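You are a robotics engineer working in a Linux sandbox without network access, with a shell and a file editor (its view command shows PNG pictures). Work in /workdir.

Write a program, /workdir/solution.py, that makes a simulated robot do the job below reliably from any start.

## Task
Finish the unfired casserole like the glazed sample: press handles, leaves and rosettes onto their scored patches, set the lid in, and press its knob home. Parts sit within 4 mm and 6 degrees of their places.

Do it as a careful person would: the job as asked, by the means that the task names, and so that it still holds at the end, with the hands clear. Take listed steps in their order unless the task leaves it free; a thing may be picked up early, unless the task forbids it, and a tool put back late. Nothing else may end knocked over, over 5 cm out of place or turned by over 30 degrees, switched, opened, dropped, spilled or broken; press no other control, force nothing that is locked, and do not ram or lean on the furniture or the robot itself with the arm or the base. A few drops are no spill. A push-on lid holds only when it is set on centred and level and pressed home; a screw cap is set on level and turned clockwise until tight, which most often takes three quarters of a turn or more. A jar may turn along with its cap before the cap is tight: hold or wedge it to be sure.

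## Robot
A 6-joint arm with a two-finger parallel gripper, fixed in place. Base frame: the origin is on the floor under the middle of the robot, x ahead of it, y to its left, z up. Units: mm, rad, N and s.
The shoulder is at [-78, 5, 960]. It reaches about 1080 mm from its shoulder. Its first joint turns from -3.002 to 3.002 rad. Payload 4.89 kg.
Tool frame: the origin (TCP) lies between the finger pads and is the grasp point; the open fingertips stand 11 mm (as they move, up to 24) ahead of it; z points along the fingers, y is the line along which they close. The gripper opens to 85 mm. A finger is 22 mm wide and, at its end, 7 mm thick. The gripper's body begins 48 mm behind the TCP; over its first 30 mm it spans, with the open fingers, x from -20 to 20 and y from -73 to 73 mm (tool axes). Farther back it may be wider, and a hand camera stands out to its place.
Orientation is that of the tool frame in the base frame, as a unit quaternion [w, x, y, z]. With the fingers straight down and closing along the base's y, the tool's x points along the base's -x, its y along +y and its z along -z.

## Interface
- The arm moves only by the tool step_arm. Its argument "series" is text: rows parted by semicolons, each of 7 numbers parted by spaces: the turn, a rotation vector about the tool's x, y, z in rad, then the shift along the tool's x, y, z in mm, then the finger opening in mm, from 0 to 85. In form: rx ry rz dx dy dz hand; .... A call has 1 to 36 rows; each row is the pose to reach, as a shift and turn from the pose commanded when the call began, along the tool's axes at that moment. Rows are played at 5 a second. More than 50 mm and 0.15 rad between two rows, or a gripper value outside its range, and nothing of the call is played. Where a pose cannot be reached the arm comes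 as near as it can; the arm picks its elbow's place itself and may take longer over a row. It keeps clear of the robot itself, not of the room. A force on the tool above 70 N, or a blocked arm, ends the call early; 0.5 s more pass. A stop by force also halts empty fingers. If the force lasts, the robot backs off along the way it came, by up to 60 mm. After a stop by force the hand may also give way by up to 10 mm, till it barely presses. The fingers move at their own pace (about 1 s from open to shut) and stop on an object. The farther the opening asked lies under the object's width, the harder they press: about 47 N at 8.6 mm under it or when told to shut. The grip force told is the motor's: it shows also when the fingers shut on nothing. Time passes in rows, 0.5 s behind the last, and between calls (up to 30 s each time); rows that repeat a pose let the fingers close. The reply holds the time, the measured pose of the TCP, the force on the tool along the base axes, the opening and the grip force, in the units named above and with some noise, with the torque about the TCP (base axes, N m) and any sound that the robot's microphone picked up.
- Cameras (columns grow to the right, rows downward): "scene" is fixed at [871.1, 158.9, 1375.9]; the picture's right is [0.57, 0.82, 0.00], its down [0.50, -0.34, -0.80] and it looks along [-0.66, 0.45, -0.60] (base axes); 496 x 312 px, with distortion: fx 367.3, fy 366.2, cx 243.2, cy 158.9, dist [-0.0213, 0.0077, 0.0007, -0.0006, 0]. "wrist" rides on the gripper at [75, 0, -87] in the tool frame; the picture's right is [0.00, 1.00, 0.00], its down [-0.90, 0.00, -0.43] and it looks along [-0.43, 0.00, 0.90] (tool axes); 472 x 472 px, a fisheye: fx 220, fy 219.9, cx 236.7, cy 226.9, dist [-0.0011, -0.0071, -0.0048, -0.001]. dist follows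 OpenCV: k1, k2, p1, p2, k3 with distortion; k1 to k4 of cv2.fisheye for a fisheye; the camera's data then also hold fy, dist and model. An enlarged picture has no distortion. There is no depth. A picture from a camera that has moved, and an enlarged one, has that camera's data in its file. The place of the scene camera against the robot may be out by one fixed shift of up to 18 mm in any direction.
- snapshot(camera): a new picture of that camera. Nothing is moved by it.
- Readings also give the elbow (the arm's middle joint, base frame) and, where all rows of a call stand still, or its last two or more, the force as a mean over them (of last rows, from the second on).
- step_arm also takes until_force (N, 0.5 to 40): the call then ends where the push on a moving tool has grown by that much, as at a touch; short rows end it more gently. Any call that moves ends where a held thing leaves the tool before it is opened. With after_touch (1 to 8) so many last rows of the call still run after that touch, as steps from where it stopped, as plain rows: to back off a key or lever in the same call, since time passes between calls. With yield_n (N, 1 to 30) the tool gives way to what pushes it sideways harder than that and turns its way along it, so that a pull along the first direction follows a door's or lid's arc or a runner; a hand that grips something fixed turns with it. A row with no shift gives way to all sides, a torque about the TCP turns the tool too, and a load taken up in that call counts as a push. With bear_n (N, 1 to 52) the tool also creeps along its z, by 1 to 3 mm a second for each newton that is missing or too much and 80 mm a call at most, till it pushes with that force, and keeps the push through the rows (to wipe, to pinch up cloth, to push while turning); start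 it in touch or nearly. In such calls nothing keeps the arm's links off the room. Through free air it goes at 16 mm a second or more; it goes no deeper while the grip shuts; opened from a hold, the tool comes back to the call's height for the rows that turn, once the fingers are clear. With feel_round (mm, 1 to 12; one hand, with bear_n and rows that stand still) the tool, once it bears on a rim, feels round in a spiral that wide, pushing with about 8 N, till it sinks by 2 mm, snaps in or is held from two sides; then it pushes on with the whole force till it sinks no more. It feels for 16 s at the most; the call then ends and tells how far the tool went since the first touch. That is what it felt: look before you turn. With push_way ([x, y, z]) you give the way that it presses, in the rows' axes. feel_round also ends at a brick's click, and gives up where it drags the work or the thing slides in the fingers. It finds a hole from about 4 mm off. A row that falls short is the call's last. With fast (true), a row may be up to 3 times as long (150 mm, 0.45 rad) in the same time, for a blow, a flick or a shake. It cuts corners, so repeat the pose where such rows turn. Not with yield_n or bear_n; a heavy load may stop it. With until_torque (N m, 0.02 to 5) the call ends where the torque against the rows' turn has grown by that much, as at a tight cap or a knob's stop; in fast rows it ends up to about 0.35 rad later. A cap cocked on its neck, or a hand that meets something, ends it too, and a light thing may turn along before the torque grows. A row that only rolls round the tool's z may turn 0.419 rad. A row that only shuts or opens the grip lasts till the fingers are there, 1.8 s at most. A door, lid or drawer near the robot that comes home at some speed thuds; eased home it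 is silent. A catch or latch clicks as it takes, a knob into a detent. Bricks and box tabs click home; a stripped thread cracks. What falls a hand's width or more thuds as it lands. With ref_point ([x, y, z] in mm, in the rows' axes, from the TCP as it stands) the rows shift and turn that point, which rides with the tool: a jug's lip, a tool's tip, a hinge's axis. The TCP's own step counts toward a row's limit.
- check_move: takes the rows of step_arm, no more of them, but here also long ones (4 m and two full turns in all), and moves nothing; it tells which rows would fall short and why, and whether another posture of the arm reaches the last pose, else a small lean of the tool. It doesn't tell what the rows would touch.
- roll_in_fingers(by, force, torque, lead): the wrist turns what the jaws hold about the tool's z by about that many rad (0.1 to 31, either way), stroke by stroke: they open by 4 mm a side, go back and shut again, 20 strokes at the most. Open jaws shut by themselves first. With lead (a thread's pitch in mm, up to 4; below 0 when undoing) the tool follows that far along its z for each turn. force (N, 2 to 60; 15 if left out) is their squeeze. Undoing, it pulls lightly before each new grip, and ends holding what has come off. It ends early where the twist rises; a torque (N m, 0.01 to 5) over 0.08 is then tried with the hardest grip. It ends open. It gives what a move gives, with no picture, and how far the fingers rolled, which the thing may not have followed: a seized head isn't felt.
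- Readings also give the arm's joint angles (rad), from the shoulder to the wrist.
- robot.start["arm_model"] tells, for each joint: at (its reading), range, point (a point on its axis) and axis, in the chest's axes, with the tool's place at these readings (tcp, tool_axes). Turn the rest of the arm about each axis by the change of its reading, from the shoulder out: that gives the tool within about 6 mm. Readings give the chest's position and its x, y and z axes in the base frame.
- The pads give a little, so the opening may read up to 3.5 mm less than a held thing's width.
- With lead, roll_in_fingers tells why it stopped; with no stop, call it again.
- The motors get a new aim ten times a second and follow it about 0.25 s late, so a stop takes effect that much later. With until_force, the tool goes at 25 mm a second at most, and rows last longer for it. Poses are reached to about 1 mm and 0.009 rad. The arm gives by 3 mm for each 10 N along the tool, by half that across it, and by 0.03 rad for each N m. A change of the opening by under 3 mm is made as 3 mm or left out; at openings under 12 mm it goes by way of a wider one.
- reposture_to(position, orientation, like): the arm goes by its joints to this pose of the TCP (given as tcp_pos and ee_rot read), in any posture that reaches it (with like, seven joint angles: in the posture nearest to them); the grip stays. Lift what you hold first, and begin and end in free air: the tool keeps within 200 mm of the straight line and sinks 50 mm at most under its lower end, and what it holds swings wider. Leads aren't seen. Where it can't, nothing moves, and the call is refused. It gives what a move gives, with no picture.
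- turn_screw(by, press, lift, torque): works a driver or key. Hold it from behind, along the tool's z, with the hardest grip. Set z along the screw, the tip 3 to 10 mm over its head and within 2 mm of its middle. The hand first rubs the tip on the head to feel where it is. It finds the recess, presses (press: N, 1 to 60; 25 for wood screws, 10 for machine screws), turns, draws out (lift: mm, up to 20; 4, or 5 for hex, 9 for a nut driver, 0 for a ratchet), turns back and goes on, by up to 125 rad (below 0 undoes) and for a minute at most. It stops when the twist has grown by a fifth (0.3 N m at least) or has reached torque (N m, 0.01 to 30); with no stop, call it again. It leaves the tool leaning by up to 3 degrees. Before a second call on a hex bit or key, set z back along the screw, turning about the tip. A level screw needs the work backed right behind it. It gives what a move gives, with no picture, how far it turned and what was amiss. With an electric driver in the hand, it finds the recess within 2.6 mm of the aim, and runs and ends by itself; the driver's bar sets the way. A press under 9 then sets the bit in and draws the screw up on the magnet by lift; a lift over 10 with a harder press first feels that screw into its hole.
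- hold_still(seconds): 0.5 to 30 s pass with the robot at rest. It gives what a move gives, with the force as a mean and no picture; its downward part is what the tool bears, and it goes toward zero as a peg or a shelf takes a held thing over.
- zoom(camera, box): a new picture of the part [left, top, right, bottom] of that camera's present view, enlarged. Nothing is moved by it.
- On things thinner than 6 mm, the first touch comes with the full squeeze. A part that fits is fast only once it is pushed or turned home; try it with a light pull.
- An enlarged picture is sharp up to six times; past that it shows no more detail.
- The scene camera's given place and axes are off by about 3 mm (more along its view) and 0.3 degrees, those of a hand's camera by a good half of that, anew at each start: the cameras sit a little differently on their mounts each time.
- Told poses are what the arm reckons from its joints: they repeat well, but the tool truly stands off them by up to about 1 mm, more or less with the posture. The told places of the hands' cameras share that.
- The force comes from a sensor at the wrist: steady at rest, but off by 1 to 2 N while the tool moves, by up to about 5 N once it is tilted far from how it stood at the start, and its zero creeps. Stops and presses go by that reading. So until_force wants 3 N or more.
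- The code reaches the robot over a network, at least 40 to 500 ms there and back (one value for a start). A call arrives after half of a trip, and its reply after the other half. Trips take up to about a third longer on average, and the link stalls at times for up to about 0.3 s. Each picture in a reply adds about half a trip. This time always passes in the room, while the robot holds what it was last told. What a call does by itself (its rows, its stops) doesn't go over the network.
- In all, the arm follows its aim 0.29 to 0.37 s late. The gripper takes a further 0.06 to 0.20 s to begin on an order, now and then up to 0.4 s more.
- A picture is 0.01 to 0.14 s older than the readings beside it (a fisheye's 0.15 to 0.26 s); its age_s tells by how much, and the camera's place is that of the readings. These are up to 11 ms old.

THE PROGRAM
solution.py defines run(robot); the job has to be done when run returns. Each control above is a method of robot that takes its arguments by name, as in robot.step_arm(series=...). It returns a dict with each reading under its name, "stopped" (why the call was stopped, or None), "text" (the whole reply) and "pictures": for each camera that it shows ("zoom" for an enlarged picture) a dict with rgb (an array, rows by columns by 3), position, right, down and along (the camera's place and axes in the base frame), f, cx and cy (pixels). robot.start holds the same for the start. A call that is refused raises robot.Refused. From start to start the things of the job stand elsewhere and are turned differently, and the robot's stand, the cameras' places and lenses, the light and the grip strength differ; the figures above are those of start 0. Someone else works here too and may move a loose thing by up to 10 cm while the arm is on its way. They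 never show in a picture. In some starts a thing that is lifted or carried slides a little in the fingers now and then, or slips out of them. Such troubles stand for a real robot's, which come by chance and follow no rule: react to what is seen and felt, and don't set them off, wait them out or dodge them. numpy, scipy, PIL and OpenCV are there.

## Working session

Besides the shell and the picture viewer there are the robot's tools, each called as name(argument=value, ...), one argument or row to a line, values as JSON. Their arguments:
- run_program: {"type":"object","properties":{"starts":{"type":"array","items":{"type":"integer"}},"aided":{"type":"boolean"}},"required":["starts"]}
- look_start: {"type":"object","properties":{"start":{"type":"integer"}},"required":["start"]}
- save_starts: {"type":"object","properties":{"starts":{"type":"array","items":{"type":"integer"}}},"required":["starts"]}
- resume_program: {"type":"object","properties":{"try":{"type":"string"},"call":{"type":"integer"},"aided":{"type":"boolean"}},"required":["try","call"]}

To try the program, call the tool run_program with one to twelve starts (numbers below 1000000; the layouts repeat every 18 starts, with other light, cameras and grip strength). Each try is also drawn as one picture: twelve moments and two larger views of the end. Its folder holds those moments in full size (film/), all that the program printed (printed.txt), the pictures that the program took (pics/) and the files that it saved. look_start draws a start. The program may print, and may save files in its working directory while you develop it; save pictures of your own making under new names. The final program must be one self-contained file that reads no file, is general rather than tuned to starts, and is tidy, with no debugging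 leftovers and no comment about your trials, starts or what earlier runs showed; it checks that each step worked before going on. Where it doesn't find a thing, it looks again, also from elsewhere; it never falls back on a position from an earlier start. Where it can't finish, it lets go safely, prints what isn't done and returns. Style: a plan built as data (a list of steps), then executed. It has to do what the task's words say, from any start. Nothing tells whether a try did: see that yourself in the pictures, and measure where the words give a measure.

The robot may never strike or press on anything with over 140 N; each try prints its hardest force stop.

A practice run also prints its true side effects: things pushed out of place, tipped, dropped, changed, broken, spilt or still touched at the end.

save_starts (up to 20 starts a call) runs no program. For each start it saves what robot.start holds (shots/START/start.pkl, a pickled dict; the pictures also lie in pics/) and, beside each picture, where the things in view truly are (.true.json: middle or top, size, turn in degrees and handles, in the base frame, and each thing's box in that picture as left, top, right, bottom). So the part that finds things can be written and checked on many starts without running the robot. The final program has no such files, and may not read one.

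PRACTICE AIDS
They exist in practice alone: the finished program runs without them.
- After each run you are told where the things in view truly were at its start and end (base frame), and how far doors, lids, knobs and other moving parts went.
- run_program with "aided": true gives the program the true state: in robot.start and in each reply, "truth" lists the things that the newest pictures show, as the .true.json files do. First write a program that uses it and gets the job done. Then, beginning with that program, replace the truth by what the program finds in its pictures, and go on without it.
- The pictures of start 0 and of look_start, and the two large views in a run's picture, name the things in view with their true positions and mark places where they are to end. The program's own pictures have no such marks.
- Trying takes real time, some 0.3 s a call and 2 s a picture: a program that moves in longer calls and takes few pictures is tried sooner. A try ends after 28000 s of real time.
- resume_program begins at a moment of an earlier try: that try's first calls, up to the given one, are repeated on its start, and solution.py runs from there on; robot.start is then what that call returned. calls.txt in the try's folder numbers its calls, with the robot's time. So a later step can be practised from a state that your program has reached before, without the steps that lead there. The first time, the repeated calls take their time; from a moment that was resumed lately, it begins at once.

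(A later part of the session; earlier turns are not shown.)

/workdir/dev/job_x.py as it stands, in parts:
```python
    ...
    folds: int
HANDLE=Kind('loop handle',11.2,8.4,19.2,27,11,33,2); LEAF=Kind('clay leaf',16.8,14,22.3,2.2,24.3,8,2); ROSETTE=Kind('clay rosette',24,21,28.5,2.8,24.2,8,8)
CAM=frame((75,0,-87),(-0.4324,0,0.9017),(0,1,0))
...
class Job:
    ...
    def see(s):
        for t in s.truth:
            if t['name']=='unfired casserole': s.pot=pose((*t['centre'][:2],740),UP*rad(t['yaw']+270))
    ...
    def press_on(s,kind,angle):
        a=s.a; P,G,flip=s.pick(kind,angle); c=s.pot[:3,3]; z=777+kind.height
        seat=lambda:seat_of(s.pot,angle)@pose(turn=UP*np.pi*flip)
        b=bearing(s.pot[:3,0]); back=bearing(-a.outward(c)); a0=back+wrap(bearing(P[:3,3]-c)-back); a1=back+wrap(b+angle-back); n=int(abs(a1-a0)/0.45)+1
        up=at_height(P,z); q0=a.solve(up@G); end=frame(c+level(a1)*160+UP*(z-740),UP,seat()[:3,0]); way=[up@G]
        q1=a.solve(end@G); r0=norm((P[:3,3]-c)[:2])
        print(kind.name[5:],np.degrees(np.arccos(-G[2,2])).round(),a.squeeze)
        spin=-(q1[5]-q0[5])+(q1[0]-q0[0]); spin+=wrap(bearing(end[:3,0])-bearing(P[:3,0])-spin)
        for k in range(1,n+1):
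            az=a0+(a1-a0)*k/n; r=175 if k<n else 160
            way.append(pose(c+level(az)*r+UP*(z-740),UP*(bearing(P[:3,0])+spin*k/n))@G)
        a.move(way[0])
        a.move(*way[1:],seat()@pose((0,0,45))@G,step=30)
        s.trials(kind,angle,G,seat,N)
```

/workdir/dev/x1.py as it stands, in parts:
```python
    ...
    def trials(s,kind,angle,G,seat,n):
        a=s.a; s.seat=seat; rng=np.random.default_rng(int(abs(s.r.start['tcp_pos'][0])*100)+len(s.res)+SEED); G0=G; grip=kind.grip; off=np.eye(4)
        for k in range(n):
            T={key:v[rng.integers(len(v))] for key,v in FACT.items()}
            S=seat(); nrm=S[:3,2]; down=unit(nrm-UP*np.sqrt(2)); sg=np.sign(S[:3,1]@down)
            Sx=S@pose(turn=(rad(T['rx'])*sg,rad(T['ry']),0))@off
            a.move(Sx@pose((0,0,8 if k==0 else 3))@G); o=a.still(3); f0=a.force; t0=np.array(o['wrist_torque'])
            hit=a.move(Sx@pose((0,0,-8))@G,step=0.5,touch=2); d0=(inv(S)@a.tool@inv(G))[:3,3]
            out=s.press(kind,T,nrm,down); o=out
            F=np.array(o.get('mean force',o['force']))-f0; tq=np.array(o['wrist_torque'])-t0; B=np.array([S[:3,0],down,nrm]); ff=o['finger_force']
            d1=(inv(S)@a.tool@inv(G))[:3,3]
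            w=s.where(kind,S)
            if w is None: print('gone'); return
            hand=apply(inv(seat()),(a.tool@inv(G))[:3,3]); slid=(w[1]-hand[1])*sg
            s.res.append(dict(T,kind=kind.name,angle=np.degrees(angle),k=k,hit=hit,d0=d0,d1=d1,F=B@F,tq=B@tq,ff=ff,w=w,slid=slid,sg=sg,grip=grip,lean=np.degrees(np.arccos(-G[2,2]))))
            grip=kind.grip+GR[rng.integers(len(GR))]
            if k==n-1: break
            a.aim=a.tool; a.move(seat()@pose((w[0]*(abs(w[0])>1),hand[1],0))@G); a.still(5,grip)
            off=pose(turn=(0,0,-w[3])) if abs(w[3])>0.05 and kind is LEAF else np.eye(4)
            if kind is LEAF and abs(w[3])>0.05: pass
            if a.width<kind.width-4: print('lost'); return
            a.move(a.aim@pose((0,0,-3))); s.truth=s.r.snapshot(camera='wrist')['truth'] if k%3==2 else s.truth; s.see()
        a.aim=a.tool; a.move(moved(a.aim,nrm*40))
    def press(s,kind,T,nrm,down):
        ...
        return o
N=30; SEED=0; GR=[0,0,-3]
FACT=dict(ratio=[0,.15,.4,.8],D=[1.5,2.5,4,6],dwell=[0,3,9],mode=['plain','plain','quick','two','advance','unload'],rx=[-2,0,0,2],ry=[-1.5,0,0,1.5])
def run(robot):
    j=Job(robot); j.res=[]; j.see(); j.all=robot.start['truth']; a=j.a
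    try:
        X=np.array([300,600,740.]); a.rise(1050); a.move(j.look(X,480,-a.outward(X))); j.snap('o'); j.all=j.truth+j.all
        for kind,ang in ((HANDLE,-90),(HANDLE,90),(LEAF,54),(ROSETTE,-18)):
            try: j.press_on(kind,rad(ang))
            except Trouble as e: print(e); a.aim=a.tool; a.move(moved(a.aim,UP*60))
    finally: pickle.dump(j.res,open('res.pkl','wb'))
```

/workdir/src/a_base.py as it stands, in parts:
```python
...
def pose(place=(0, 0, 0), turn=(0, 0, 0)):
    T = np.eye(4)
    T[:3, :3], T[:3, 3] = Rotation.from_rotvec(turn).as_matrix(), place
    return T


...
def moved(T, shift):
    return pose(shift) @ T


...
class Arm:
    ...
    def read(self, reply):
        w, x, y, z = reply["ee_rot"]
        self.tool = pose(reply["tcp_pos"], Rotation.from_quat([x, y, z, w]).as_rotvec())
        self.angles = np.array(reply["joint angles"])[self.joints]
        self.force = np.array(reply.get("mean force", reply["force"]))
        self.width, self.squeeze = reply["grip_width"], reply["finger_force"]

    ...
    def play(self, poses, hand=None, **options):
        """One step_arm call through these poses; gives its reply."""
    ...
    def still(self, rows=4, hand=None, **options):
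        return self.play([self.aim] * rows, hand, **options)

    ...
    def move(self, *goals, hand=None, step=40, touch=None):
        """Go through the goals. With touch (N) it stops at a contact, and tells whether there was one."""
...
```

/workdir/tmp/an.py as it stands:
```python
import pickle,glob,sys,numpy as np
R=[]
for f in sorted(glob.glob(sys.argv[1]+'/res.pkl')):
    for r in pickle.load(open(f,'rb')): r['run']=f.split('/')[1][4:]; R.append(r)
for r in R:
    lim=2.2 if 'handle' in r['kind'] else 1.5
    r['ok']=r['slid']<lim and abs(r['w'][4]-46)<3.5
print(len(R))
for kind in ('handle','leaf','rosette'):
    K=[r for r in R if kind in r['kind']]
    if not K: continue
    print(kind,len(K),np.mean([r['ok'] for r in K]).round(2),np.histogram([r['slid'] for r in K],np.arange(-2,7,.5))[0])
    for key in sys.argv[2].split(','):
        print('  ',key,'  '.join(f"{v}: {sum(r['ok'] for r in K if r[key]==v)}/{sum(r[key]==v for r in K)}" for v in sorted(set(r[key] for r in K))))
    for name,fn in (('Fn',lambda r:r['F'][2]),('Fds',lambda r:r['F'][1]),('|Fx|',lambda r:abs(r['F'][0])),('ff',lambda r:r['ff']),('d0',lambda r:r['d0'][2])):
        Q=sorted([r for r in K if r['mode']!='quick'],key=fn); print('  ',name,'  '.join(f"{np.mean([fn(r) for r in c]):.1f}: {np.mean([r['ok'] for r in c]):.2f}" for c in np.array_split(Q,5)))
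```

```bash
cd /workdir; cat > tmp/raw.py <<'E'
import pickle,sys,numpy as np
np.set_printoptions(precision=1,suppress=True,linewidth=200)
R=pickle.load(open(sys.argv[1]+'/res.pkl','rb'))
for r in R[int(sys.argv[2]):int(sys.argv[3])]:
    print(r['k'],r['kind'][5:9],*[r[k] for k in sys.argv[4].split(',')],r['hit'],'d0',r['d0'],'d1',r['d1'],'F',r['F'],'w',r['w'],'slid %.1f'%r['slid'])
E
python3 tmp/raw.py runs/041_start14 0 9 ratio,D,mode,rx; python3 tmp/raw.py runs/041_start3 0 8 ratio,D,mode,rx;  python3 tmp/raw.py runs/041_start3 32 52 ratio,D,dwell,mode,rx; tail -12 runs/041_start14/calls.txt | cut -c1-150 | head -3
```

```text
0 hand 0 1.5 two 0 True d0 [0.2 0.  0.2] d1 [-0.1  0.6 -1.4] F [-1.   1.3  2.3] w [-0.  -1.  15.1  0.  46. ] slid 1.1
1 hand 0.15 2.5 plain 0 True d0 [0.2 0.2 0.3] d1 [ 0.1 -0.4 -0.3] F [-0.2 -2.   4.4] w [ 1.4 -3.4 14.7  0.  45. ] slid 4.0
2 hand 0.4 4 plain 0 True d0 [ 0.  -0.1 -1.6] d1 [-0.1 -2.6 -3.8] F [1.1 2.2 6.1] w [ 0.7 -6.3 14.8  0.  46. ] slid 3.7
3 hand 0 6 plain 0 True d0 [ 0.1 -0.2 -1.6] d1 [ 0.4  0.4 -7.2] F [0.1 0.8 4.3] w [-1.8 -9.2 14.9 -0.  27. ] slid 8.2
4 hand 0.15 1.5 quick 2 False d0 [-0.1  0.  -7.5] d1 [-0.  -0.4 -9.4] F [-0.1 -0.8 -0. ] w [ 0.4 -8.2 11.  -0.  30. ] slid 7.8
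5 hand 0.8 1.5 two 2 False d0 [ 0.4 -0.5 -8.4] d1 [ 0.1 -1.3 -9.4] F [-0.1  0.4  0.7] w [ 1.1 -9.4 10.8  0.  31. ] slid 8.1
6 hand 0.8 6 plain 0 False d0 [ 0.1  0.1 -7.8] d1 [  0.3  -3.2 -12.5] F [-0.1  0.1  0.8] w [  1.1 -12.2   8.    0.   29. ] slid 9.0
7 hand 0 6 unload 2 False d0 [-0.5 -0.8 -7.5] d1 [ -0.8  -0.7 -13.3] F [ 0.5 -0.9  2.4] w [  0.4 -10.3   8.9   0.   33. ] slid 8.1
8 hand 0 2.5 advance -2 False d0 [ 0.3  0.9 -7.6] d1 [ -0.    0.2 -11.9] F [ 0.3 -0.1 -0. ] w [ -1.  -10.    7.1  -0.   29. ] slid 10.1
0 hand 0.8 2.5 unload -2 True d0 [0.2 0.  0. ] d1 [ 0.3 -1.4 -0.6] F [-0.  -0.2  2.7] w [-0.  -5.1 15.   0.  45. ] slid 4.2
1 hand 0.8 4 advance 2 True d0 [-0.1 -0.4  0.3] d1 [-0.3 -2.2 -4.7] F [-0.8  0.1  2.9] w [ 0.7 -7.3 15.8  0.  33. ] slid 4.2
0 hand 0.15 2.5 quick 2 True d0 [-0.4  0.3  1.2] d1 [ 0.1  0.5 -1.4] F [0.  0.3 0.8] w [ 0.   1.  15.1  0.  46. ] slid 0.4
1 hand 0.4 1.5 quick 0 True d0 [ 0.4 -0.   0.1] d1 [ 0.1  0.  -1.2] F [0.1 0.2 1.6] w [ 0.7 -0.2 15.3  0.  46. ] slid -0.3
2 hand 0.4 4 plain -2 True d0 [0.3 0.4 0.1] d1 [-0.1  0.9 -0.6] F [ 4.8 -4.9 10.1] w [ 0.7  4.6 14.5  0.  45. ] slid 4.7
3 hand 0.15 1.5 advance 2 True d0 [-0.   0.  -2.2] d1 [ 0.1 -0.2 -5.3] F [0.5 2.  2.2] w [-0.7  2.2 14.9  0.  46. ] slid 2.4
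4 hand 0.8 4 unload -2 True d0 [-0.4  0.  -0.1] d1 [-0.2  2.8 -1.4] F [ 0.3 -2.7  5.8] w [-0.7  6.3 14.8  0.  45. ] slid 4.5
5 hand 0.8 6 unload 2 True d0 [-0.4  0.2  0.8] d1 [-0.1  4.  -3.3] F [-0.3  1.2  2.5] w [ 0.  12.6 15.5  0.  25. ] slid 7.7
0 leaf 0 6 0 two 2 True d0 [-0.2  0.   0.9] d1 [ 0.   0.1 -1.2] F [ 0.5  1.1 13.9] w [ 0.3  1.   3.9 -0.  46. ] slid -0.4
1 leaf 0 6 9 advance 0 True d0 [-0.1 -0.6 -3.3] d1 [ -0.3  -0.1 -10.5] F [-0.1 -0.1  4.2] w [ 2.2 10.1  3.  -0.  47. ] slid 2.5
2 leaf 0.4 2.5 9 quick 0 True d0 [-0.2 -0.1 -1. ] d1 [ 0.3  0.8 -3.1] F [ 0.5 -1.3  1.4] w [ 0.4  2.5  3.9 -0.1 46. ] slid -0.4
3 leaf 0.15 4 3 two -2 True d0 [-0.5 -0.1  0.1] d1 [ 0.   0.3 -0. ] F [ 0.2 -1.   8.7] w [-0.9 -0.2  4.   0.  46. ] slid 0.1
4 leaf 0.15 6 3 quick 2 True d0 [-0.   0.3 -1.6] d1 [ 0.   1.3 -6.6] F [ 0.1 -0.5  5.1] w [ 1.7  8.2  3.9 -0.1 46. ] slid 2.0
5 leaf 0.8 4 3 plain 0 True d0 [ 0.4  0.3 -0.5] d1 [-0.4  2.4 -1.1] F [ 1.1 -2.7  6.1] w [-1.1  2.1  3.5  0.  46. ] slid -0.3
6 leaf 0.4 4 0 plain -2 True d0 [ 0.5  0.  -1.5] d1 [ 0.7  0.3 -1.6] F [ 0.7 -1.3  9.4] w [ 1.   2.6  4.   0.  46. ] slid 2.4
7 leaf 0 1.5 0 quick -2 True d0 [-0.3  0.2 -2. ] d1 [ 0.1  0.2 -3.5] F [-0.1  0.3  0.9] w [-0.3 -0.1  4.1  0.  46. ] slid -0.3
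8 leaf 0.8 1.5 0 advance 0 True d0 [ 0.  -0.3  0.1] d1 [-0.   0.3 -2.7] F [0.6 0.1 2.5] w [-0.3 -0.1  4.1  0.  46. ] slid 0.3
9 leaf 0.15 4 3 plain -2 True d0 [ 0.2 -0.1  0.3] d1 [0.1 0.4 0.3] F [ 1.5  0.4 11.1] w [-1.3 -0.   4.2  0.  46. ] slid 0.3
10 leaf 0.8 2.5 9 quick 2 True d0 [ 0.4 -0.5 -2.7] d1 [ 0.2  1.2 -3.7] F [-0.5 -0.8  2.9] w [ 0.4  5.5  4.1 -0.  46. ] slid 2.2
11 leaf 0.4 4 0 plain 2 True d0 [-0.1  0.  -0.3] d1 [ 0.2  0.7 -1.9] F [1.  0.5 9.6] w [ 0.7  0.5  3.3 -0.  46. ] slid -0.3
12 leaf 0.8 4 9 advance 2 True d0 [-0.3  0.  -1.7] d1 [ 0.3  2.3 -5.4] F [ 0.1 -0.1  3.7] w [ 0.9  9.7  4.  -0.1 46. ] slid 3.3
13 leaf 0.4 1.5 9 two -2 True d0 [-0.5 -0.1 -1.2] d1 [-0.2  1.1 -1.6] F [-0.6  0.3  3.9] w [-0.1  2.   3.4  0.  46. ] slid 1.6
14 leaf 0 6 3 plain -2 True d0 [ 0.3 -0.5 -0.7] d1 [-0.1 -0.8 -1.5] F [ 1.3 -1.4 14.2] w [ 1.7 -0.4  3.9  0.  46. ] slid -0.2
15 leaf 0 4 9 quick 2 True d0 [ 0.   0.2 -1.8] d1 [-0.3 -0.3 -5.5] F [-0.   0.4  3.6] w [ 1.7  4.1  2.7 -0.  46. ] slid 2.3
16 leaf 0.4 1.5 0 plain 0 True d0 [0.3 0.1 0.2] d1 [ 0.5  0.6 -1.4] F [-0.7 -0.1  3.2] w [ 0.3  0.   4.2  0.  46. ] slid -0.6
17 leaf 0.8 6 9 advance 2 True d0 [-0.5  0.1  0.3] d1 [-0.6  3.7 -5. ] F [ 1.1 -2.5 10.1] w [-0.3  2.9  4.4  0.1 46. ] slid -2.8
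18 leaf 0.8 6 3 two 2 True d0 [ 0.1 -0.  -1.8] d1 [ 0.2  3.3 -4.2] F [ 1.6 -1.4  7.8] w [ 0.5  8.5  4.3  0.  46. ] slid 2.7
19 leaf 0 1.5 3 unload 2 True d0 [-0.3  0.1 -1.8] d1 [ 0.1 -0.1 -2.5] F [0.3 0.4 3.8] w [-0.3  2.9  4.4  0.  46. ] slid 2.3
309 529.1 s step_arm
310 530.4 s step_arm
311 530.5 s zoom
```

```bash
cd /workdir; python3 - <<'E'
s=open('dev/x1.py').read()
s=s.replace("; s.truth=s.r.snapshot(camera='wrist')['truth'] if k%3==2 else s.truth; s.see()","; s.truth=s.r.snapshot(camera='wrist')['truth']; s.see()")
s=s.replace("N=30; SEED=0; GR=[0,0,-3]","N=20; SEED=1; GR=[0]")
s=s.replace("FACT=dict(ratio=[0,.15,.4,.8],D=[1.5,2.5,4,6],dwell=[0,3,9],mode=['plain','plain','quick','two','advance','unload'],rx=[-2,0,0,2],ry=[-1.5,0,0,1.5])","FACT=dict(ratio=[.15,.4,.8],D=[2.5,4,5.5],dwell=[0,3],mode=['plain','quick'],rx=[-4,-3,-2,-1,0],ry=[0])")
s=s.replace("a.move(a.aim@pose((0,0,-3)))","a.move(moved(a.aim,nrm*4))")
open('dev/x1.py','w').write(s)
E
cat src/a_base.py dev/job_x.py dev/x1.py > solution.py
```

```text
(no output)
```

run_program(
  starts=[0,3,8,10,12],
  aided=true,
)

```text
start 0: the program ran to its end; ended at 961 s after 651 calls; force stops 0; side effects: none; picture: runs/042_start0/film.png
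truly, at the start (base frame, mm): loop handle middle [552.0, 565.0, 780.0], turned 46.0 degrees; loop handle middle [609.0, 509.0, 780.0], turned 46.0 degrees; clay leaf middle [496.0, 508.0, 769.0], turned -44.0 degrees; clay leaf middle [553.0, 452.0, 769.0], turned -44.0 degrees; clay rosette middle [440.0, 451.0, 769.0], turned -44.0 degrees; clay rosette middle [497.0, 395.0, 769.0], turned -44.0 degrees; knobless lid middle [312.0, 963.0, 757.0], turned -47.0 degrees; clay knob middle [166.0, 647.0, 754.0], turned -64.0 degrees
truly, at the end (base frame, mm): loop handle middle [444.0, 596.0, 751.0], turned 29.0 degrees; clay leaf middle [402.0, 605.0, 834.0], turned 8.0 degrees; clay leaf middle [553.0, 452.0, 769.0], turned -44.0 degrees; clay rosette middle [307.0, 655.0, 835.0], turned 43.0 degrees; clay rosette middle [497.0, 395.0, 769.0], turned -44.0 degrees; knobless lid middle [312.0, 963.0, 757.0], turned -47.0 degrees; clay knob middle [166.0, 647.0, 754.0], turned -64.0 degrees; unfired casserole middle [388.0, 696.0, 803.0], turned -46.0 degrees; slate slab middle [525.0, 480.0, 752.0], turned -44.0 degrees; pink witness cone middle [58.0, 864.0, 774.0], turned -45.0 degrees; yellow witness cone middle [84.0, 890.0, 774.0], turned -45.0 degrees; dark cone rack middle [57.0, 863.0, 748.0], turned 45.0 degrees; little red pot middle [158.0, 1030.0, 769.0], turned -45.0 degrees; little red lid middle [32.0, 965.0, 753.0], turned -45.0 degrees; glazed sample middle [527.0, 986.0, 929.0], turned -45.0 degrees; three-point stilt middle [-44.0, 911.0, 746.0], turned -45.0 degrees
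truly, parts that move: brown carton left wall turns from 90 (shut) to 0 (open) degrees: 2 at the start, 2 to 2 on the way, 2 at the end; brown carton left bottom flap turns from 90 (shut) to 0 (open) degrees: 0 at the start, 0 to 0 on the way, 0 at the end
handle 10.0 21.0
gone
handle 0.0 23.8
leaf 0.0 17.2
rosette 0.0 17.4

start 3: the program crashed; ended at 443 s after 227 calls; force stops 0; side effects: cas handle0 is still touched; picture: runs/042_start3/film.png
truly, at the start (base frame, mm): loop handle middle [491.0, 531.0, 780.0], turned 47.0 degrees; loop handle middle [549.0, 476.0, 780.0], turned 47.0 degrees; clay leaf middle [436.0, 473.0, 769.0], turned -43.0 degrees; clay leaf middle [494.0, 418.0, 769.0], turned -43.0 degrees; clay rosette middle [381.0, 414.0, 769.0], turned -43.0 degrees; clay rosette middle [439.0, 360.0, 769.0], turned -43.0 degrees; knobless lid middle [178.0, 781.0, 757.0], turned 127.0 degrees; clay knob middle [242.0, 463.0, 754.0], turned 2.0 degrees; slate slab middle [465.0, 445.0, 752.0], turned -43.0 degrees; red tape gun middle [633.0, 271.0, 769.0], turned 55.0 degrees; unfired casserole middle [315.0, 605.0, 803.0], turned -45.0 degrees
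truly, at the end (base frame, mm): loop handle middle [496.0, 507.0, 780.0], turned 41.0 degrees; loop handle middle [507.0, 496.0, 780.0], turned 41.0 degrees; clay leaf middle [436.0, 473.0, 769.0], turned -43.0 degrees; clay leaf middle [494.0, 418.0, 769.0], turned -43.0 degrees; clay rosette middle [381.0, 414.0, 769.0], turned -43.0 degrees; clay rosette middle [439.0, 360.0, 769.0], turned -43.0 degrees; knobless lid middle [178.0, 781.0, 757.0], turned 127.0 degrees; clay knob middle [242.0, 463.0, 754.0], turned 2.0 degrees; slate slab middle [465.0, 445.0, 752.0], turned -43.0 degrees; unfired casserole middle [313.0, 605.0, 803.0], turned -45.0 degrees; red tape gun middle [633.0, 271.0, 769.0], turned 55.0 degrees; sample plinth middle [456.0, 916.0, 795.0], turned -45.0 degrees; glazed sample middle [456.0, 916.0, 929.0], turned -45.0 degrees
truly, parts that move: brown carton left top flap turns from 90 (shut) to 0 (open) degrees: 0 at the start, 0 to 0 on the way, 0 at the end
handle 0.0 18.6
moved late
missed 22.9 39.6
bump
bump
Traceback (most recent call last):
  File "solution.py", line 328, in run
    try: j.press_on(kind,rad(ang))
         ~~~~~~~~~~^^^^^^^^^^^^^^^
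  File "solution.py", line 267, in press_on
    a=s.a; P,G,flip=s.pick(kind,angle); c=s.pot[:3,3]; z=777+kind.height
           ^^^^^^^^
TypeError: cannot unpack non-iterable NoneType object

start 8: the program ran to its end; ended at 857 s after 549 calls; force stops 0; side effects: none; picture: runs/042_start8/film.png
truly, at the start (base frame, mm): loop handle middle [489.0, 575.0, 780.0], turned 44.0 degrees; loop handle middle [545.0, 518.0, 780.0], turned 44.0 degrees; clay leaf middle [432.0, 519.0, 769.0], turned -46.0 degrees; clay leaf middle [488.0, 462.0, 769.0], turned -46.0 degrees; clay rosette middle [375.0, 463.0, 769.0], turned -46.0 degrees; clay rosette middle [431.0, 406.0, 769.0], turned -46.0 degrees; knobless lid middle [152.0, 845.0, 757.0], turned -50.0 degrees; clay knob middle [105.0, 686.0, 754.0], turned -137.0 degrees; slate slab middle [460.0, 491.0, 752.0], turned -46.0 degrees; unfired casserole middle [315.0, 675.0, 803.0], turned -45.0 degrees
truly, at the end (base frame, mm): loop handle middle [151.0, 688.0, 747.0], turned 180.0 degrees; loop handle middle [402.0, 588.0, 747.0], turned 44.0 degrees; clay leaf middle [385.0, 555.0, 744.0], turned -98.0 degrees; clay leaf middle [488.0, 462.0, 769.0], turned -46.0 degrees; clay rosette middle [245.0, 663.0, 836.0], turned 12.0 degrees; knobless lid middle [152.0, 845.0, 757.0], turned -50.0 degrees; clay knob middle [105.0, 686.0, 754.0], turned -137.0 degrees; unfired casserole middle [326.0, 703.0, 803.0], turned -46.0 degrees; slate slab middle [460.0, 491.0, 752.0], turned -46.0 degrees; pink witness cone middle [-13.0, 864.0, 774.0], turned -45.0 degrees; white witness cone middle [-38.0, 839.0, 774.0], turned -45.0 degrees; yellow witness cone middle [13.0, 890.0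, 774.0], turned -45.0 degrees; dark cone rack middle [-14.0, 863.0, 748.0], turned 45.0 degrees; little red pot middle [87.0, 1030.0, 769.0], turned -45.0 degrees; glazed sample middle [456.0, 986.0, 929.0], turned -45.0 degrees; sample plinth middle [456.0, 986.0, 795.0], turned -45.0 degrees
truly, parts that move: brown carton left top flap turns from 90 (shut) to 0 (open) degrees: 0 at the start, 0 to 0 on the way, 0 at the end; brown carton left wall turns from 90 (shut) to 0 (open) degrees: 2 at the start, 2 to 2 on the way, 2 at the end
handle 10.0 17.6
gone
handle 0.0 18.0
gone
leaf 0.0 17.1
rosette 0.0 16.3

start 10: the program ran to its end; ended at 781 s after 485 calls; force stops 0; side effects: none; picture: runs/042_start10/film.png
truly, at the start (base frame, mm): loop handle middle [555.0, 568.0, 780.0], turned 41.0 degrees; loop handle middle [607.0, 508.0, 780.0], turned 41.0 degrees; clay leaf middle [494.0, 516.0, 769.0], turned -49.0 degrees; clay leaf middle [546.0, 455.0, 769.0], turned -49.0 degrees; clay rosette middle [434.0, 464.0, 769.0], turned -49.0 degrees; clay rosette middle [486.0, 403.0, 769.0], turned -49.0 degrees; knobless lid middle [301.0, 934.0, 757.0], turned 103.0 degrees; clay knob middle [143.0, 748.0, 754.0], turned -154.0 degrees; white witness cone middle [33.0, 839.0, 774.0], turned -45.0 degrees
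truly, at the end (base frame, mm): loop handle middle [255.0, 772.0, 747.0], turned 55.0 degrees; loop handle middle [471.0, 589.0, 747.0], turned 39.0 degrees; clay leaf middle [428.0, 540.0, 744.0], turned 45.0 degrees; clay leaf middle [546.0, 455.0, 769.0], turned -49.0 degrees; clay rosette middle [309.0, 655.0, 835.0], turned 44.0 degrees; clay rosette middle [486.0, 403.0, 769.0], turned -49.0 degrees; knobless lid middle [301.0, 934.0, 757.0], turned 103.0 degrees; clay knob middle [143.0, 748.0, 754.0], turned -154.0 degrees; unfired casserole middle [390.0, 697.0, 803.0], turned -44.0 degrees; slate slab middle [520.0, 486.0, 752.0], turned -49.0 degrees; pink witness cone middle [58.0, 864.0, 774.0], turned -45.0 degrees; white witness cone middle [33.0, 839.0, 774.0], turned -45.0 degrees; yellow witness cone middle [84.0, 890.0, 774.0], turned -45.0 degrees; dark cone rack middle [57.0, 863.0, 748.0], turned 45.0 degrees; little red pot middle [158.0, 1030.0, 769.0], turned -45.0 degrees; little red lid middle [32.0, 965.0, 753.0], turned -45.0 degrees
truly, parts that move: brown carton left wall turns from 90 (shut) to 0 (open) degrees: 2 at the start, 2 to 2 on the way, 2 at the end; brown carton left bottom flap turns from 90 (shut) to 0 (open) degrees: 0 at the start, 0 to 0 on the way, 0 at the end
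handle 10.0 17.2
gone
handle 0.0 18.3
gone
leaf 0.0 17.0
rosette 0.0 17.7

start 12: the program ran to its end; ended at 1040 s after 725 calls; force stops 0; side effects: none; picture: runs/042_start12/film.png
truly, at the start (base frame, mm): loop handle middle [497.0, 464.0, 780.0], turned 44.0 degrees; loop handle middle [552.0, 407.0, 780.0], turned 44.0 degrees; clay leaf middle [439.0, 409.0, 769.0], turned -46.0 degrees; clay leaf middle [495.0, 351.0, 769.0], turned -46.0 degrees; clay rosette middle [382.0, 353.0, 769.0], turned -46.0 degrees; clay rosette middle [437.0, 296.0, 769.0], turned -46.0 degrees; knobless lid middle [277.0, 818.0, 757.0], turned 151.0 degrees; clay knob middle [201.0, 676.0, 754.0], turned -179.0 degrees; white witness cone middle [-3.0, 733.0, 774.0], turned -45.0 degrees
truly, at the end (base frame, mm): loop handle middle [467.0, 475.0, 772.0], turned 145.0 degrees; clay leaf middle [388.0, 504.0, 754.0], turned -13.0 degrees; clay leaf middle [495.0, 351.0, 769.0], turned -46.0 degrees; clay rosette middle [284.0, 544.0, 836.0], turned 42.0 degrees; clay rosette middle [437.0, 296.0, 769.0], turned -46.0 degrees; knobless lid middle [277.0, 818.0, 757.0], turned 151.0 degrees; clay knob middle [201.0, 676.0, 754.0], turned -179.0 degrees; unfired casserole middle [365.0, 582.0, 803.0], turned -46.0 degrees; slate slab middle [467.0, 380.0, 752.0], turned -46.0 degrees; pink witness cone middle [23.0, 758.0, 774.0], turned -45.0 degrees; white witness cone middle [-3.0, 733.0, 774.0], turned -45.0 degrees; yellow witness cone middle [48.0, 784.0, 774.0], turned -45.0 degrees; dark cone rack middle [21.0, 757.0, 748.0], turned 45.0 degrees; little red pot middle [122.0, 924.0, 769.0], turned -45.0 degrees; glazed sample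 middle [491.0, 880.0, 929.0], turned -45.0 degrees; little red lid middle [-4.0, 859.0, 753.0], turned -45.0 degrees
truly, parts that move: brown carton left wall turns from 90 (shut) to 0 (open) degrees: 2 at the start, 2 to 2 on the way, 2 at the end
handle 0.0 23.3
handle 0.0 26.0
the arm fell short
leaf 0.0 18.7
rosette 0.0 18.6
```

```bash
cd /workdir; python3 tmp/an.py 'runs/042_*' run,angle,ratio,D,dwell,mode,rx
```

```text
257
handle 97 0.35 [1 1 5 9 6 5 2 3 1 1 0 1 5 9 9 5 1]
   run start0: 0/25  start10: 1/6  start12: 22/33  start3: 2/20  start8: 9/13
   angle -90.0: 21/55  90.0: 13/42
   ratio 0.15: 11/33  0.4: 7/27  0.8: 16/37
   D 2.5: 12/31  4: 11/32  5.5: 11/34
   dwell 0: 17/54  3: 17/43
   mode plain: 20/57  quick: 14/40
   rx -4: 7/21  -3: 7/18  -2: 3/18  -1: 5/20  0: 12/20
   Fn 0.2: 0.00  2.1: 0.42  4.3: 0.64  6.4: 0.27  10.7: 0.45
   Fds -4.5: 0.50  -2.1: 0.50  -0.9: 0.45  0.2: 0.18  2.2: 0.09
   |Fx| 0.1: 0.08  0.3: 0.42  0.8: 0.09  1.3: 0.55  2.5: 0.64
   ff 17.9: 0.50  20.8: 0.25  24.0: 0.27  25.8: 0.36  27.8: 0.36
   d0 -8.0: 0.00  -4.9: 0.50  -2.0: 0.27  -0.3: 0.55  0.4: 0.45
leaf 80 0.61 [ 6  7  4 10 12  4  0  0  3 13 13  2  0  0  0  0  0]
   run start0: 14/20  start10: 12/20  start12: 13/20  start8: 10/20
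   angle 54.0: 49/80
   ratio 0.15: 15/27  0.4: 20/30  0.8: 14/23
   D 2.5: 18/27  4: 21/31  5.5: 10/22
   dwell 0: 25/36  3: 24/44
   mode plain: 20/43  quick: 29/37
   rx -4: 6/14  -3: 13/20  -2: 8/14  -1: 10/15  0: 12/17
   Fn 4.3: 0.44  5.8: 0.44  6.7: 0.44  8.0: 0.38  11.0: 0.62
   Fds -3.9: 0.67  -1.6: 0.56  -1.0: 0.33  -0.6: 0.38  -0.1: 0.38
   |Fx| 0.1: 0.33  0.4: 0.33  0.8: 0.33  1.3: 0.50  2.2: 0.88
   ff 16.6: 0.56  17.4: 0.33  17.9: 0.67  18.5: 0.38  19.0: 0.38
   d0 -2.3: 0.11  -1.7: 0.33  -0.5: 0.78  0.0: 0.62  0.5: 0.50
rosette 80 0.74 [10  5 16  8  8  1  1  3  4 11  1  2  0  0  0  0  0]
   run start0: 15/20  start10: 17/20  start12: 13/20  start8: 14/20
   angle -18.0: 59/80
   ratio 0.15: 29/37  0.4: 15/20  0.8: 15/23
   D 2.5: 19/24  4: 21/26  5.5: 19/30
   dwell 0: 31/40  3: 28/40
   mode plain: 24/34  quick: 35/46
   rx -4: 13/19  -3: 10/13  -2: 13/15  -1: 8/12  0: 15/21
   Fn 4.1: 0.43  5.8: 0.71  7.9: 0.86  9.9: 0.57  12.4: 1.00
   Fds -3.6: 1.00  -1.5: 0.43  -0.9: 0.86  -0.3: 0.57  0.7: 0.67
   |Fx| 0.1: 0.57  0.3: 0.57  0.6: 0.57  1.0: 0.86  1.6: 1.00
   ff 17.1: 0.57  17.4: 0.57  17.9: 0.86  18.5: 0.57  19.0: 1.00
   d0 -2.7: 0.29  -1.3: 0.86  -0.2: 0.86  0.1: 0.71  0.7: 0.83
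```

```bash
cd /workdir; python3 tmp/raw.py runs/042_start0 0 10 ratio,D,mode,rx; python3 tmp/raw.py runs/042_start10 0 20 ratio,D,dwell,mode,rx; python3 - <<'E'
import pickle,glob,collections
c=collections.Counter(); n=collections.Counter()
for f in glob.glob('runs/040_*/log.pkl'):
    for l in pickle.load(open(f,'rb')):
        t=l['tag'].split()[0]; n[t]+=1; c[t]+=any(x['name']=='unfired casserole' for x in l['truth'])
print({k:(c[k],n[k]) for k in n})
E
```

```text
0 hand 0.8 5.5 plain -2 True d0 [ 0.2  0.2 -0. ] d1 [ 0.4 -2.3 -0.9] F [ 1.6 -4.4  7.1] w [ 1.4 -6.8 15.3  0.  45. ] slid 5.0
1 hand 0.15 2.5 plain -3 True d0 [-0.2 -0.4 -3.8] d1 [-0.1 -1.2 -4.1] F [1.2 2.3 4.2] w [ 0.  -3.4 14.7  0.  46. ] slid 2.2
2 hand 0.15 2.5 plain -1 True d0 [ 0.   0.1 -1.2] d1 [ 0.  -0.3 -1.6] F [ 0.7 -1.6  4.3] w [ 0.  -5.1 15.   0.  45. ] slid 5.3
3 hand 0.8 4 quick -1 True d0 [ 0.   0.2 -1.9] d1 [ 0.2 -2.2 -4.4] F [ 0.4 -0.7  1.4] w [-1.8 -6.8 15.3 -0.  43. ] slid 4.6
4 hand 0.15 5.5 plain -2 True d0 [ 0.  -0.6 -1. ] d1 [ 0.  -2.2 -5.3] F [0.6 4.  1.2] w [ -1.1 -16.9   4.2   0.2  36. ] slid 13.7
0 hand 0.4 2.5 quick -4 True d0 [-0.1  0.2  0.6] d1 [ 0.2  1.1 -1.6] F [-0.1 -0.9  0.5] w [ 0.4  6.8 15.3  0.  44. ] slid 5.7
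1 hand 0.15 2.5 plain -2 True d0 [-0.2  0.7 -1.1] d1 [ 0.   1.6 -2.4] F [-0.3  3.1  2.3] w [-2.1  7.  14.1  0.  46. ] slid 4.9
2 hand 0.4 5.5 plain -2 True d0 [-0.2 -0.3  0. ] d1 [ 0.1  1.6 -4.7] F [1.3 2.  7.5] w [ 0.7  6.3 14.8  0.  46. ] slid 3.8
3 hand 0.8 2.5 plain -4 True d0 [ 0.6 -0.5 -0.4] d1 [ 0.4  0.9 -1. ] F [ 1.2 -2.9  6.5] w [ 0.7  6.3 14.8  0.  45. ] slid 5.4
4 hand 0.4 2.5 quick -1 True d0 [ 0.2  0.4 -1.7] d1 [-0.4  1.  -3.7] F [ 0.1 -1.1 -0.5] w [ 0.7  5.6 15.5  0.  45. ] slid 4.6
0 hand 0.8 4 3 plain -1 True d0 [-0.1 -0.   0.1] d1 [-0.2 -2.3 -2.7] F [ 1.3 -3.6  4.8] w [ 0.7 -2.2 14.9  0.  46. ] slid 0.4
1 hand 0.8 2.5 3 plain -2 True d0 [ 0.1 -0.1 -0. ] d1 [ 0.2 -1.7 -0.5] F [ 0.  -2.3  3.8] w [ 0.7 -6.3 14.8  0.  45. ] slid 5.1
2 hand 0.15 5.5 0 quick 0 True d0 [-0.3  0.1 -1.8] d1 [ 0.2 -0.7 -6.9] F [0.  0.2 0.4] w [ 0.7 -5.6 15.5  0.  43. ] slid 4.9
0 hand 0.15 4 3 plain -4 True d0 [-0.2  0.3  0.2] d1 [-0.5  0.4 -0.7] F [ 1.8 -1.5  7. ] w [ 0.   6.8 15.3  0.  45. ] slid 6.4
1 hand 0.15 4 3 plain -2 True d0 [ 0.  -0.3 -2.9] d1 [ 0.4  0.7 -6. ] F [1.2 1.9 5.2] w [ 0.7  7.  14.1  0.  45. ] slid 5.3
2 hand 0.15 2.5 0 plain -1 True d0 [-0.1 -0.1 -1.2] d1 [ 0.6  0.7 -2.2] F [-0.3  0.3  1.3] w [ 1.4  8.8 17.3  0.  18. ] slid 7.2
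0 leaf 0.8 4 0 plain 0 True d0 [0.4 0.6 0.7] d1 [-0.1  2.6 -0. ] F [ 0. -1.  6.] w [ 0.4  2.5  3.9  0.  46. ] slid -0.2
1 leaf 0.8 2.5 0 quick -1 True d0 [ 0.7  0.3 -1.9] d1 [ 0.9  1.4 -2.8] F [-0.1 -0.6  2.1] w [ 0.1 -0.4  3.9  0.  46. ] slid -1.8
2 leaf 0.4 2.5 3 plain -1 True d0 [-0.4 -0.  -0.6] d1 [-0.6  1.  -2.5] F [ 0.  -0.6  5. ] w [ 1.2  0.9  3.8  0.  46. ] slid 0.0
3 leaf 0.4 5.5 3 plain -3 True d0 [0.5 0.1 0. ] d1 [ 0.2  0.6 -1.5] F [ 2.1 -3.5 10.8] w [-0.6  2.6  4.  -0.  46. ] slid 2.7
4 leaf 0.8 4 3 quick -4 True d0 [-0.  -0.1 -1.8] d1 [ 0.4  2.8 -4.1] F [ 0.4 -0.2  4. ] w [-0.7  1.9  3.3 -0.  46. ] slid -1.7
5 leaf 0.15 5.5 3 quick -3 True d0 [0.1 0.  0.3] d1 [ 0.6  0.6 -4. ] F [ 0.4 -0.6  5. ] w [-0.9 -0.2  4.  -0.  46. ] slid -1.5
6 leaf 0.4 4 3 quick -2 True d0 [-0.5 -0.1 -0.5] d1 [ 0.3  1.7 -4.2] F [ 0.5 -0.5  3.3] w [-0.7  1.9  3.3 -0.  46. ] slid -0.5
7 leaf 0.8 2.5 0 plain -3 True d0 [ 0.1 -0.4 -0.3] d1 [ 0.3  0.9 -2.4] F [-0.5 -1.4  3.6] w [ 0.3  1.   3.9 -0.  46. ] slid 0.2
8 leaf 0.8 4 3 plain -2 True d0 [0.2 0.1 0. ] d1 [-0.1  0.7 -0.1] F [ 0.6 -5.9  6.4] w [-0.7  0.5  4.7 -0.  46. ] slid 0.4
9 leaf 0.15 2.5 0 quick -4 True d0 [ 0.4  0.2 -1.9] d1 [ 0.6  0.6 -3.7] F [-0.8 -0.   2.5] w [ 1.2  0.9  3.8 -0.  46. ] slid -0.2
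10 leaf 0.15 5.5 3 plain -3 True d0 [-0.2 -0.3  0.2] d1 [-0.4  0.2 -1.8] F [ 0.9 -1.2  8.7] w [ 1.   3.3  3.3 -0.1 46. ] slid 3.1
11 leaf 0.8 5.5 3 plain -2 True d0 [ 0.6 -0.1 -2.4] d1 [ 0.5  4.  -5.5] F [ 1.  -0.7  7. ] w [ 1.1 11.1  4.   0.  43. ] slid 2.9
12 leaf 0.15 5.5 0 quick -3 True d0 [-0.1 -0.6 -0.8] d1 [-0.2  0.6 -5.7] F [ 0.2 -0.6  3. ] w [-0.3  0.6  3.4 -0.  46. ] slid -1.4
13 leaf 0.4 2.5 3 quick -1 True d0 [-0.1  0.5 -0.4] d1 [ 0.3  1.1 -2.6] F [-0.2 -0.2  0.9] w [-0.1  0.6  4.8 -0.  46. ] slid -0.5
{'over': (5, 5), 'over2': (5, 5), 'pot': (15, 15), 'look': (40, 41), 'pre': (41, 41), 'hoverw': (30, 30), 'hover': (40, 40), 'pressed': (51, 51), 'eased': (46, 46), 'easedw': (46, 46), 'check': (35, 35), 'touch': (5, 5), 'stub': (5, 5), 'final': (10, 10)}
```

```bash
cd /workdir; python3 - <<'E'
s=open('dev/x1.py').read()
s=s.replace("a.aim=a.tool; a.move(seat()@pose((w[0]*(abs(w[0])>1),hand[1],0))@G); a.still(5,grip)","a.play([seat()@pose((w[0]*(abs(w[0])>1),hand[1],0.3))@G]*3); a.still(5,grip)")
s=s.replace("a.move(moved(a.aim,nrm*4))","a.move(moved(a.tool,nrm*4))").replace("a.aim=a.tool; a.move(moved(a.aim,nrm*40))","a.move(moved(a.tool,nrm*40))")
s=s.replace("N=20; SEED=1","N=20; SEED=2")
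s=s.replace("FACT=dict(ratio=[.15,.4,.8],D=[2.5,4,5.5],dwell=[0,3],mode=['plain','quick'],rx=[-4,-3,-2,-1,0],ry=[0])","FACT=dict(ratio=[0,.2,.5],D=[1.5,2.5,4],dwell=[0,3],mode=['plain','quick'],rx=[-2,-1,0,1],ry=[0])")
s=s.replace("except Trouble as e: print(e); a.aim=a.tool;","except (Trouble,TypeError) as e: print(e);")
open('dev/x1.py','w').write(s)
s=open('dev/job_x.py').read()
s=s.replace("11.2,8.4,19.2","11.2,8.4,17").replace("        print(kind.name[5:],np.degrees(np.arccos(-G[2,2])).round(),a.squeeze)\n","")
open('dev/job_x.py','w').write(s)
E
sed -i "s/lim=2.2 if 'handle' in r\['kind'\] else 1.5/lim=1.6/" tmp/an.py
cat src/a_base.py dev/job_x.py dev/x1.py > solution.py
```

```text
(no output)
```

run_program(
  starts=[0,8,10,12],
  aided=true,
)

```text
start 0: the program ran to its end; ended at 971 s after 689 calls; force stops 0; side effects: none; picture: runs/043_start0/film.png
truly, at the start (base frame, mm): loop handle middle [552.0, 565.0, 780.0], turned 46.0 degrees; loop handle middle [609.0, 509.0, 780.0], turned 46.0 degrees; clay leaf middle [496.0, 508.0, 769.0], turned -44.0 degrees; clay leaf middle [553.0, 452.0, 769.0], turned -44.0 degrees; clay rosette middle [440.0, 451.0, 769.0], turned -44.0 degrees; clay rosette middle [497.0, 395.0, 769.0], turned -44.0 degrees; knobless lid middle [312.0, 963.0, 757.0], turned -47.0 degrees; clay knob middle [166.0, 647.0, 754.0], turned -64.0 degrees
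truly, at the end (base frame, mm): loop handle middle [465.0, 593.0, 751.0], turned 46.0 degrees; clay leaf middle [396.0, 583.0, 836.0], turned 8.0 degrees; clay leaf middle [553.0, 452.0, 769.0], turned -44.0 degrees; clay rosette middle [262.0, 605.0, 744.0], turned -100.0 degrees; clay rosette middle [497.0, 395.0, 769.0], turned -44.0 degrees; knobless lid middle [312.0, 963.0, 757.0], turned -47.0 degrees; clay knob middle [166.0, 647.0, 754.0], turned -64.0 degrees; unfired casserole middle [383.0, 672.0, 803.0], turned -46.0 degrees; slate slab middle [525.0, 480.0, 752.0], turned -44.0 degrees; white witness cone middle [33.0, 839.0, 774.0], turned -45.0 degrees; pink witness cone middle [58.0, 864.0, 774.0], turned -45.0 degrees; yellow witness cone middle [84.0, 890.0, 774.0], turned -45.0 degrees; dark cone rack middle [57.0, 863.0, 748.0], turned 45.0 degrees; little red lid middle [32.0, 965.0, 753.0], turned -45.0 degrees; little red pot middle [158.0, 1030.0, 769.0], turned -45.0 degrees; three-point stilt middle [-44.0, 911.0, 746.0], turned -45.0 degrees
truly, parts that move: brown carton left wall turns from 90 (shut) to 0 (open) degrees: 2 at the start, 2 to 2 on the way, 2 at the end; brown carton left bottom flap turns from 90 (shut) to 0 (open) degrees: 0 at the start, 0 to 0 on the way, 0 at the end
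gone

start 8: the program ran to its end; ended at 791 s after 518 calls; force stops 0; side effects: none; picture: runs/043_start8/film.png
truly, at the start (base frame, mm): loop handle middle [489.0, 575.0, 780.0], turned 44.0 degrees; loop handle middle [545.0, 518.0, 780.0], turned 44.0 degrees; clay leaf middle [432.0, 519.0, 769.0], turned -46.0 degrees; clay leaf middle [488.0, 462.0, 769.0], turned -46.0 degrees; clay rosette middle [375.0, 463.0, 769.0], turned -46.0 degrees; clay rosette middle [431.0, 406.0, 769.0], turned -46.0 degrees; knobless lid middle [152.0, 845.0, 757.0], turned -50.0 degrees; clay knob middle [105.0, 686.0, 754.0], turned -137.0 degrees; slate slab middle [460.0, 491.0, 752.0], turned -46.0 degrees; unfired casserole middle [315.0, 675.0, 803.0], turned -45.0 degrees
truly, at the end (base frame, mm): loop handle middle [189.0, 735.0, 747.0], turned 27.0 degrees; loop handle middle [417.0, 609.0, 749.0], turned 45.0 degrees; clay leaf middle [331.0, 582.0, 835.0], turned 10.0 degrees; clay leaf middle [488.0, 462.0, 769.0], turned -46.0 degrees; clay rosette middle [235.0, 632.0, 836.0], turned 31.0 degrees; knobless lid middle [152.0, 845.0, 757.0], turned -50.0 degrees; clay knob middle [105.0, 686.0, 754.0], turned -137.0 degrees; unfired casserole middle [316.0, 672.0, 803.0], turned -45.0 degrees; slate slab middle [460.0, 491.0, 752.0], turned -46.0 degrees; white witness cone middle [-38.0, 839.0, 774.0], turned -45.0 degrees; pink witness cone middle [-13.0, 864.0, 774.0], turned -45.0 degrees; yellow witness cone middle [13.0, 890.0, 774.0], turned -45.0 degrees; dark cone rack middle [-14.0, 863.0, 748.0], turned 45.0 degrees; little red pot middle [87.0, 1030.0, 769.0], turned -45.0 degrees
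truly, parts that move: brown carton left top flap turns from 90 (shut) to 0 (open) degrees: 0 at the start, 0 to 0 on the way, 0 at the end; brown carton left wall turns from 90 (shut) to 0 (open) degrees: 2 at the start, 2 to 2 on the way, 2 at the end
moved late
gone
gone

start 10: the program ran to its end; ended at 731 s after 461 calls; force stops 0; side effects: none; picture: runs/043_start10/film.png
truly, at the start (base frame, mm): loop handle middle [555.0, 568.0, 780.0], turned 41.0 degrees; loop handle middle [607.0, 508.0, 780.0], turned 41.0 degrees; clay leaf middle [494.0, 516.0, 769.0], turned -49.0 degrees; clay leaf middle [546.0, 455.0, 769.0], turned -49.0 degrees; clay rosette middle [434.0, 464.0, 769.0], turned -49.0 degrees; clay rosette middle [486.0, 403.0, 769.0], turned -49.0 degrees; knobless lid middle [301.0, 934.0, 757.0], turned 103.0 degrees; clay knob middle [143.0, 748.0, 754.0], turned -154.0 degrees; white witness cone middle [33.0, 839.0, 774.0], turned -45.0 degrees
truly, at the end (base frame, mm): loop handle middle [257.0, 732.0, 747.0], turned -153.0 degrees; loop handle middle [480.0, 586.0, 747.0], turned 42.0 degrees; clay leaf middle [404.0, 585.0, 836.0], turned 9.0 degrees; clay leaf middle [546.0, 455.0, 769.0], turned -49.0 degrees; clay rosette middle [307.0, 635.0, 836.0], turned 12.0 degrees; clay rosette middle [486.0, 403.0, 769.0], turned -49.0 degrees; knobless lid middle [301.0, 934.0, 757.0], turned 103.0 degrees; clay knob middle [143.0, 748.0, 754.0], turned -154.0 degrees; unfired casserole middle [389.0, 674.0, 803.0], turned -46.0 degrees; slate slab middle [520.0, 486.0, 752.0], turned -49.0 degrees; white witness cone middle [33.0, 839.0, 774.0], turned -45.0 degrees; pink witness cone middle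 [58.0, 864.0, 774.0], turned -45.0 degrees; yellow witness cone middle [84.0, 890.0, 774.0], turned -45.0 degrees; dark cone rack middle [57.0, 863.0, 748.0], turned 45.0 degrees; little red lid middle [32.0, 965.0, 753.0], turned -45.0 degrees; little red pot middle [158.0, 1030.0, 769.0], turned -45.0 degrees
truly, parts that move: brown carton left wall turns from 90 (shut) to 0 (open) degrees: 2 at the start, 2 to 2 on the way, 2 at the end; brown carton left bottom flap turns from 90 (shut) to 0 (open) degrees: 0 at the start, 0 to 0 on the way, 0 at the end
gone
gone

start 12: the program ran to its end; ended at 1085 s after 785 calls; force stops 0; side effects: none; picture: runs/043_start12/film.png
truly, at the start (base frame, mm): loop handle middle [497.0, 464.0, 780.0], turned 44.0 degrees; loop handle middle [552.0, 407.0, 780.0], turned 44.0 degrees; clay leaf middle [439.0, 409.0, 769.0], turned -46.0 degrees; clay leaf middle [495.0, 351.0, 769.0], turned -46.0 degrees; clay rosette middle [382.0, 353.0, 769.0], turned -46.0 degrees; clay rosette middle [437.0, 296.0, 769.0], turned -46.0 degrees; knobless lid middle [277.0, 818.0, 757.0], turned 151.0 degrees; clay knob middle [201.0, 676.0, 754.0], turned -179.0 degrees; white witness cone middle [-3.0, 733.0, 774.0], turned -45.0 degrees
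truly, at the end (base frame, mm): loop handle middle [284.0, 630.0, 844.0], turned 45.0 degrees; loop handle middle [421.0, 489.0, 843.0], turned 45.0 degrees; clay leaf middle [366.0, 471.0, 836.0], turned 9.0 degrees; clay leaf middle [495.0, 351.0, 769.0], turned -46.0 degrees; clay rosette middle [272.0, 520.0, 836.0], turned 42.0 degrees; clay rosette middle [437.0, 296.0, 769.0], turned -46.0 degrees; knobless lid middle [277.0, 818.0, 757.0], turned 151.0 degrees; clay knob middle [201.0, 676.0, 754.0], turned -179.0 degrees; unfired casserole middle [353.0, 561.0, 803.0], turned -45.0 degrees; slate slab middle [467.0, 380.0, 752.0], turned -46.0 degrees; white witness cone middle [-3.0, 733.0, 774.0], turned -45.0 degrees; pink witness cone middle [23.0, 758.0, 774.0], turned -45.0 degrees; yellow witness cone middle [48.0, 784.0, 774.0], turned -45.0 degrees; dark cone rack middle [21.0, 757.0, 748.0], turned 45.0 degrees
truly, parts that move: brown carton left top flap turns from 90 (shut) to 0 (open) degrees: 0 at the start, 0 to 0 on the way, 0 at the end; brown carton left wall turns from 90 (shut) to 0 (open) degrees: 2 at the start, 2 to 2 on the way, 2 at the end
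```

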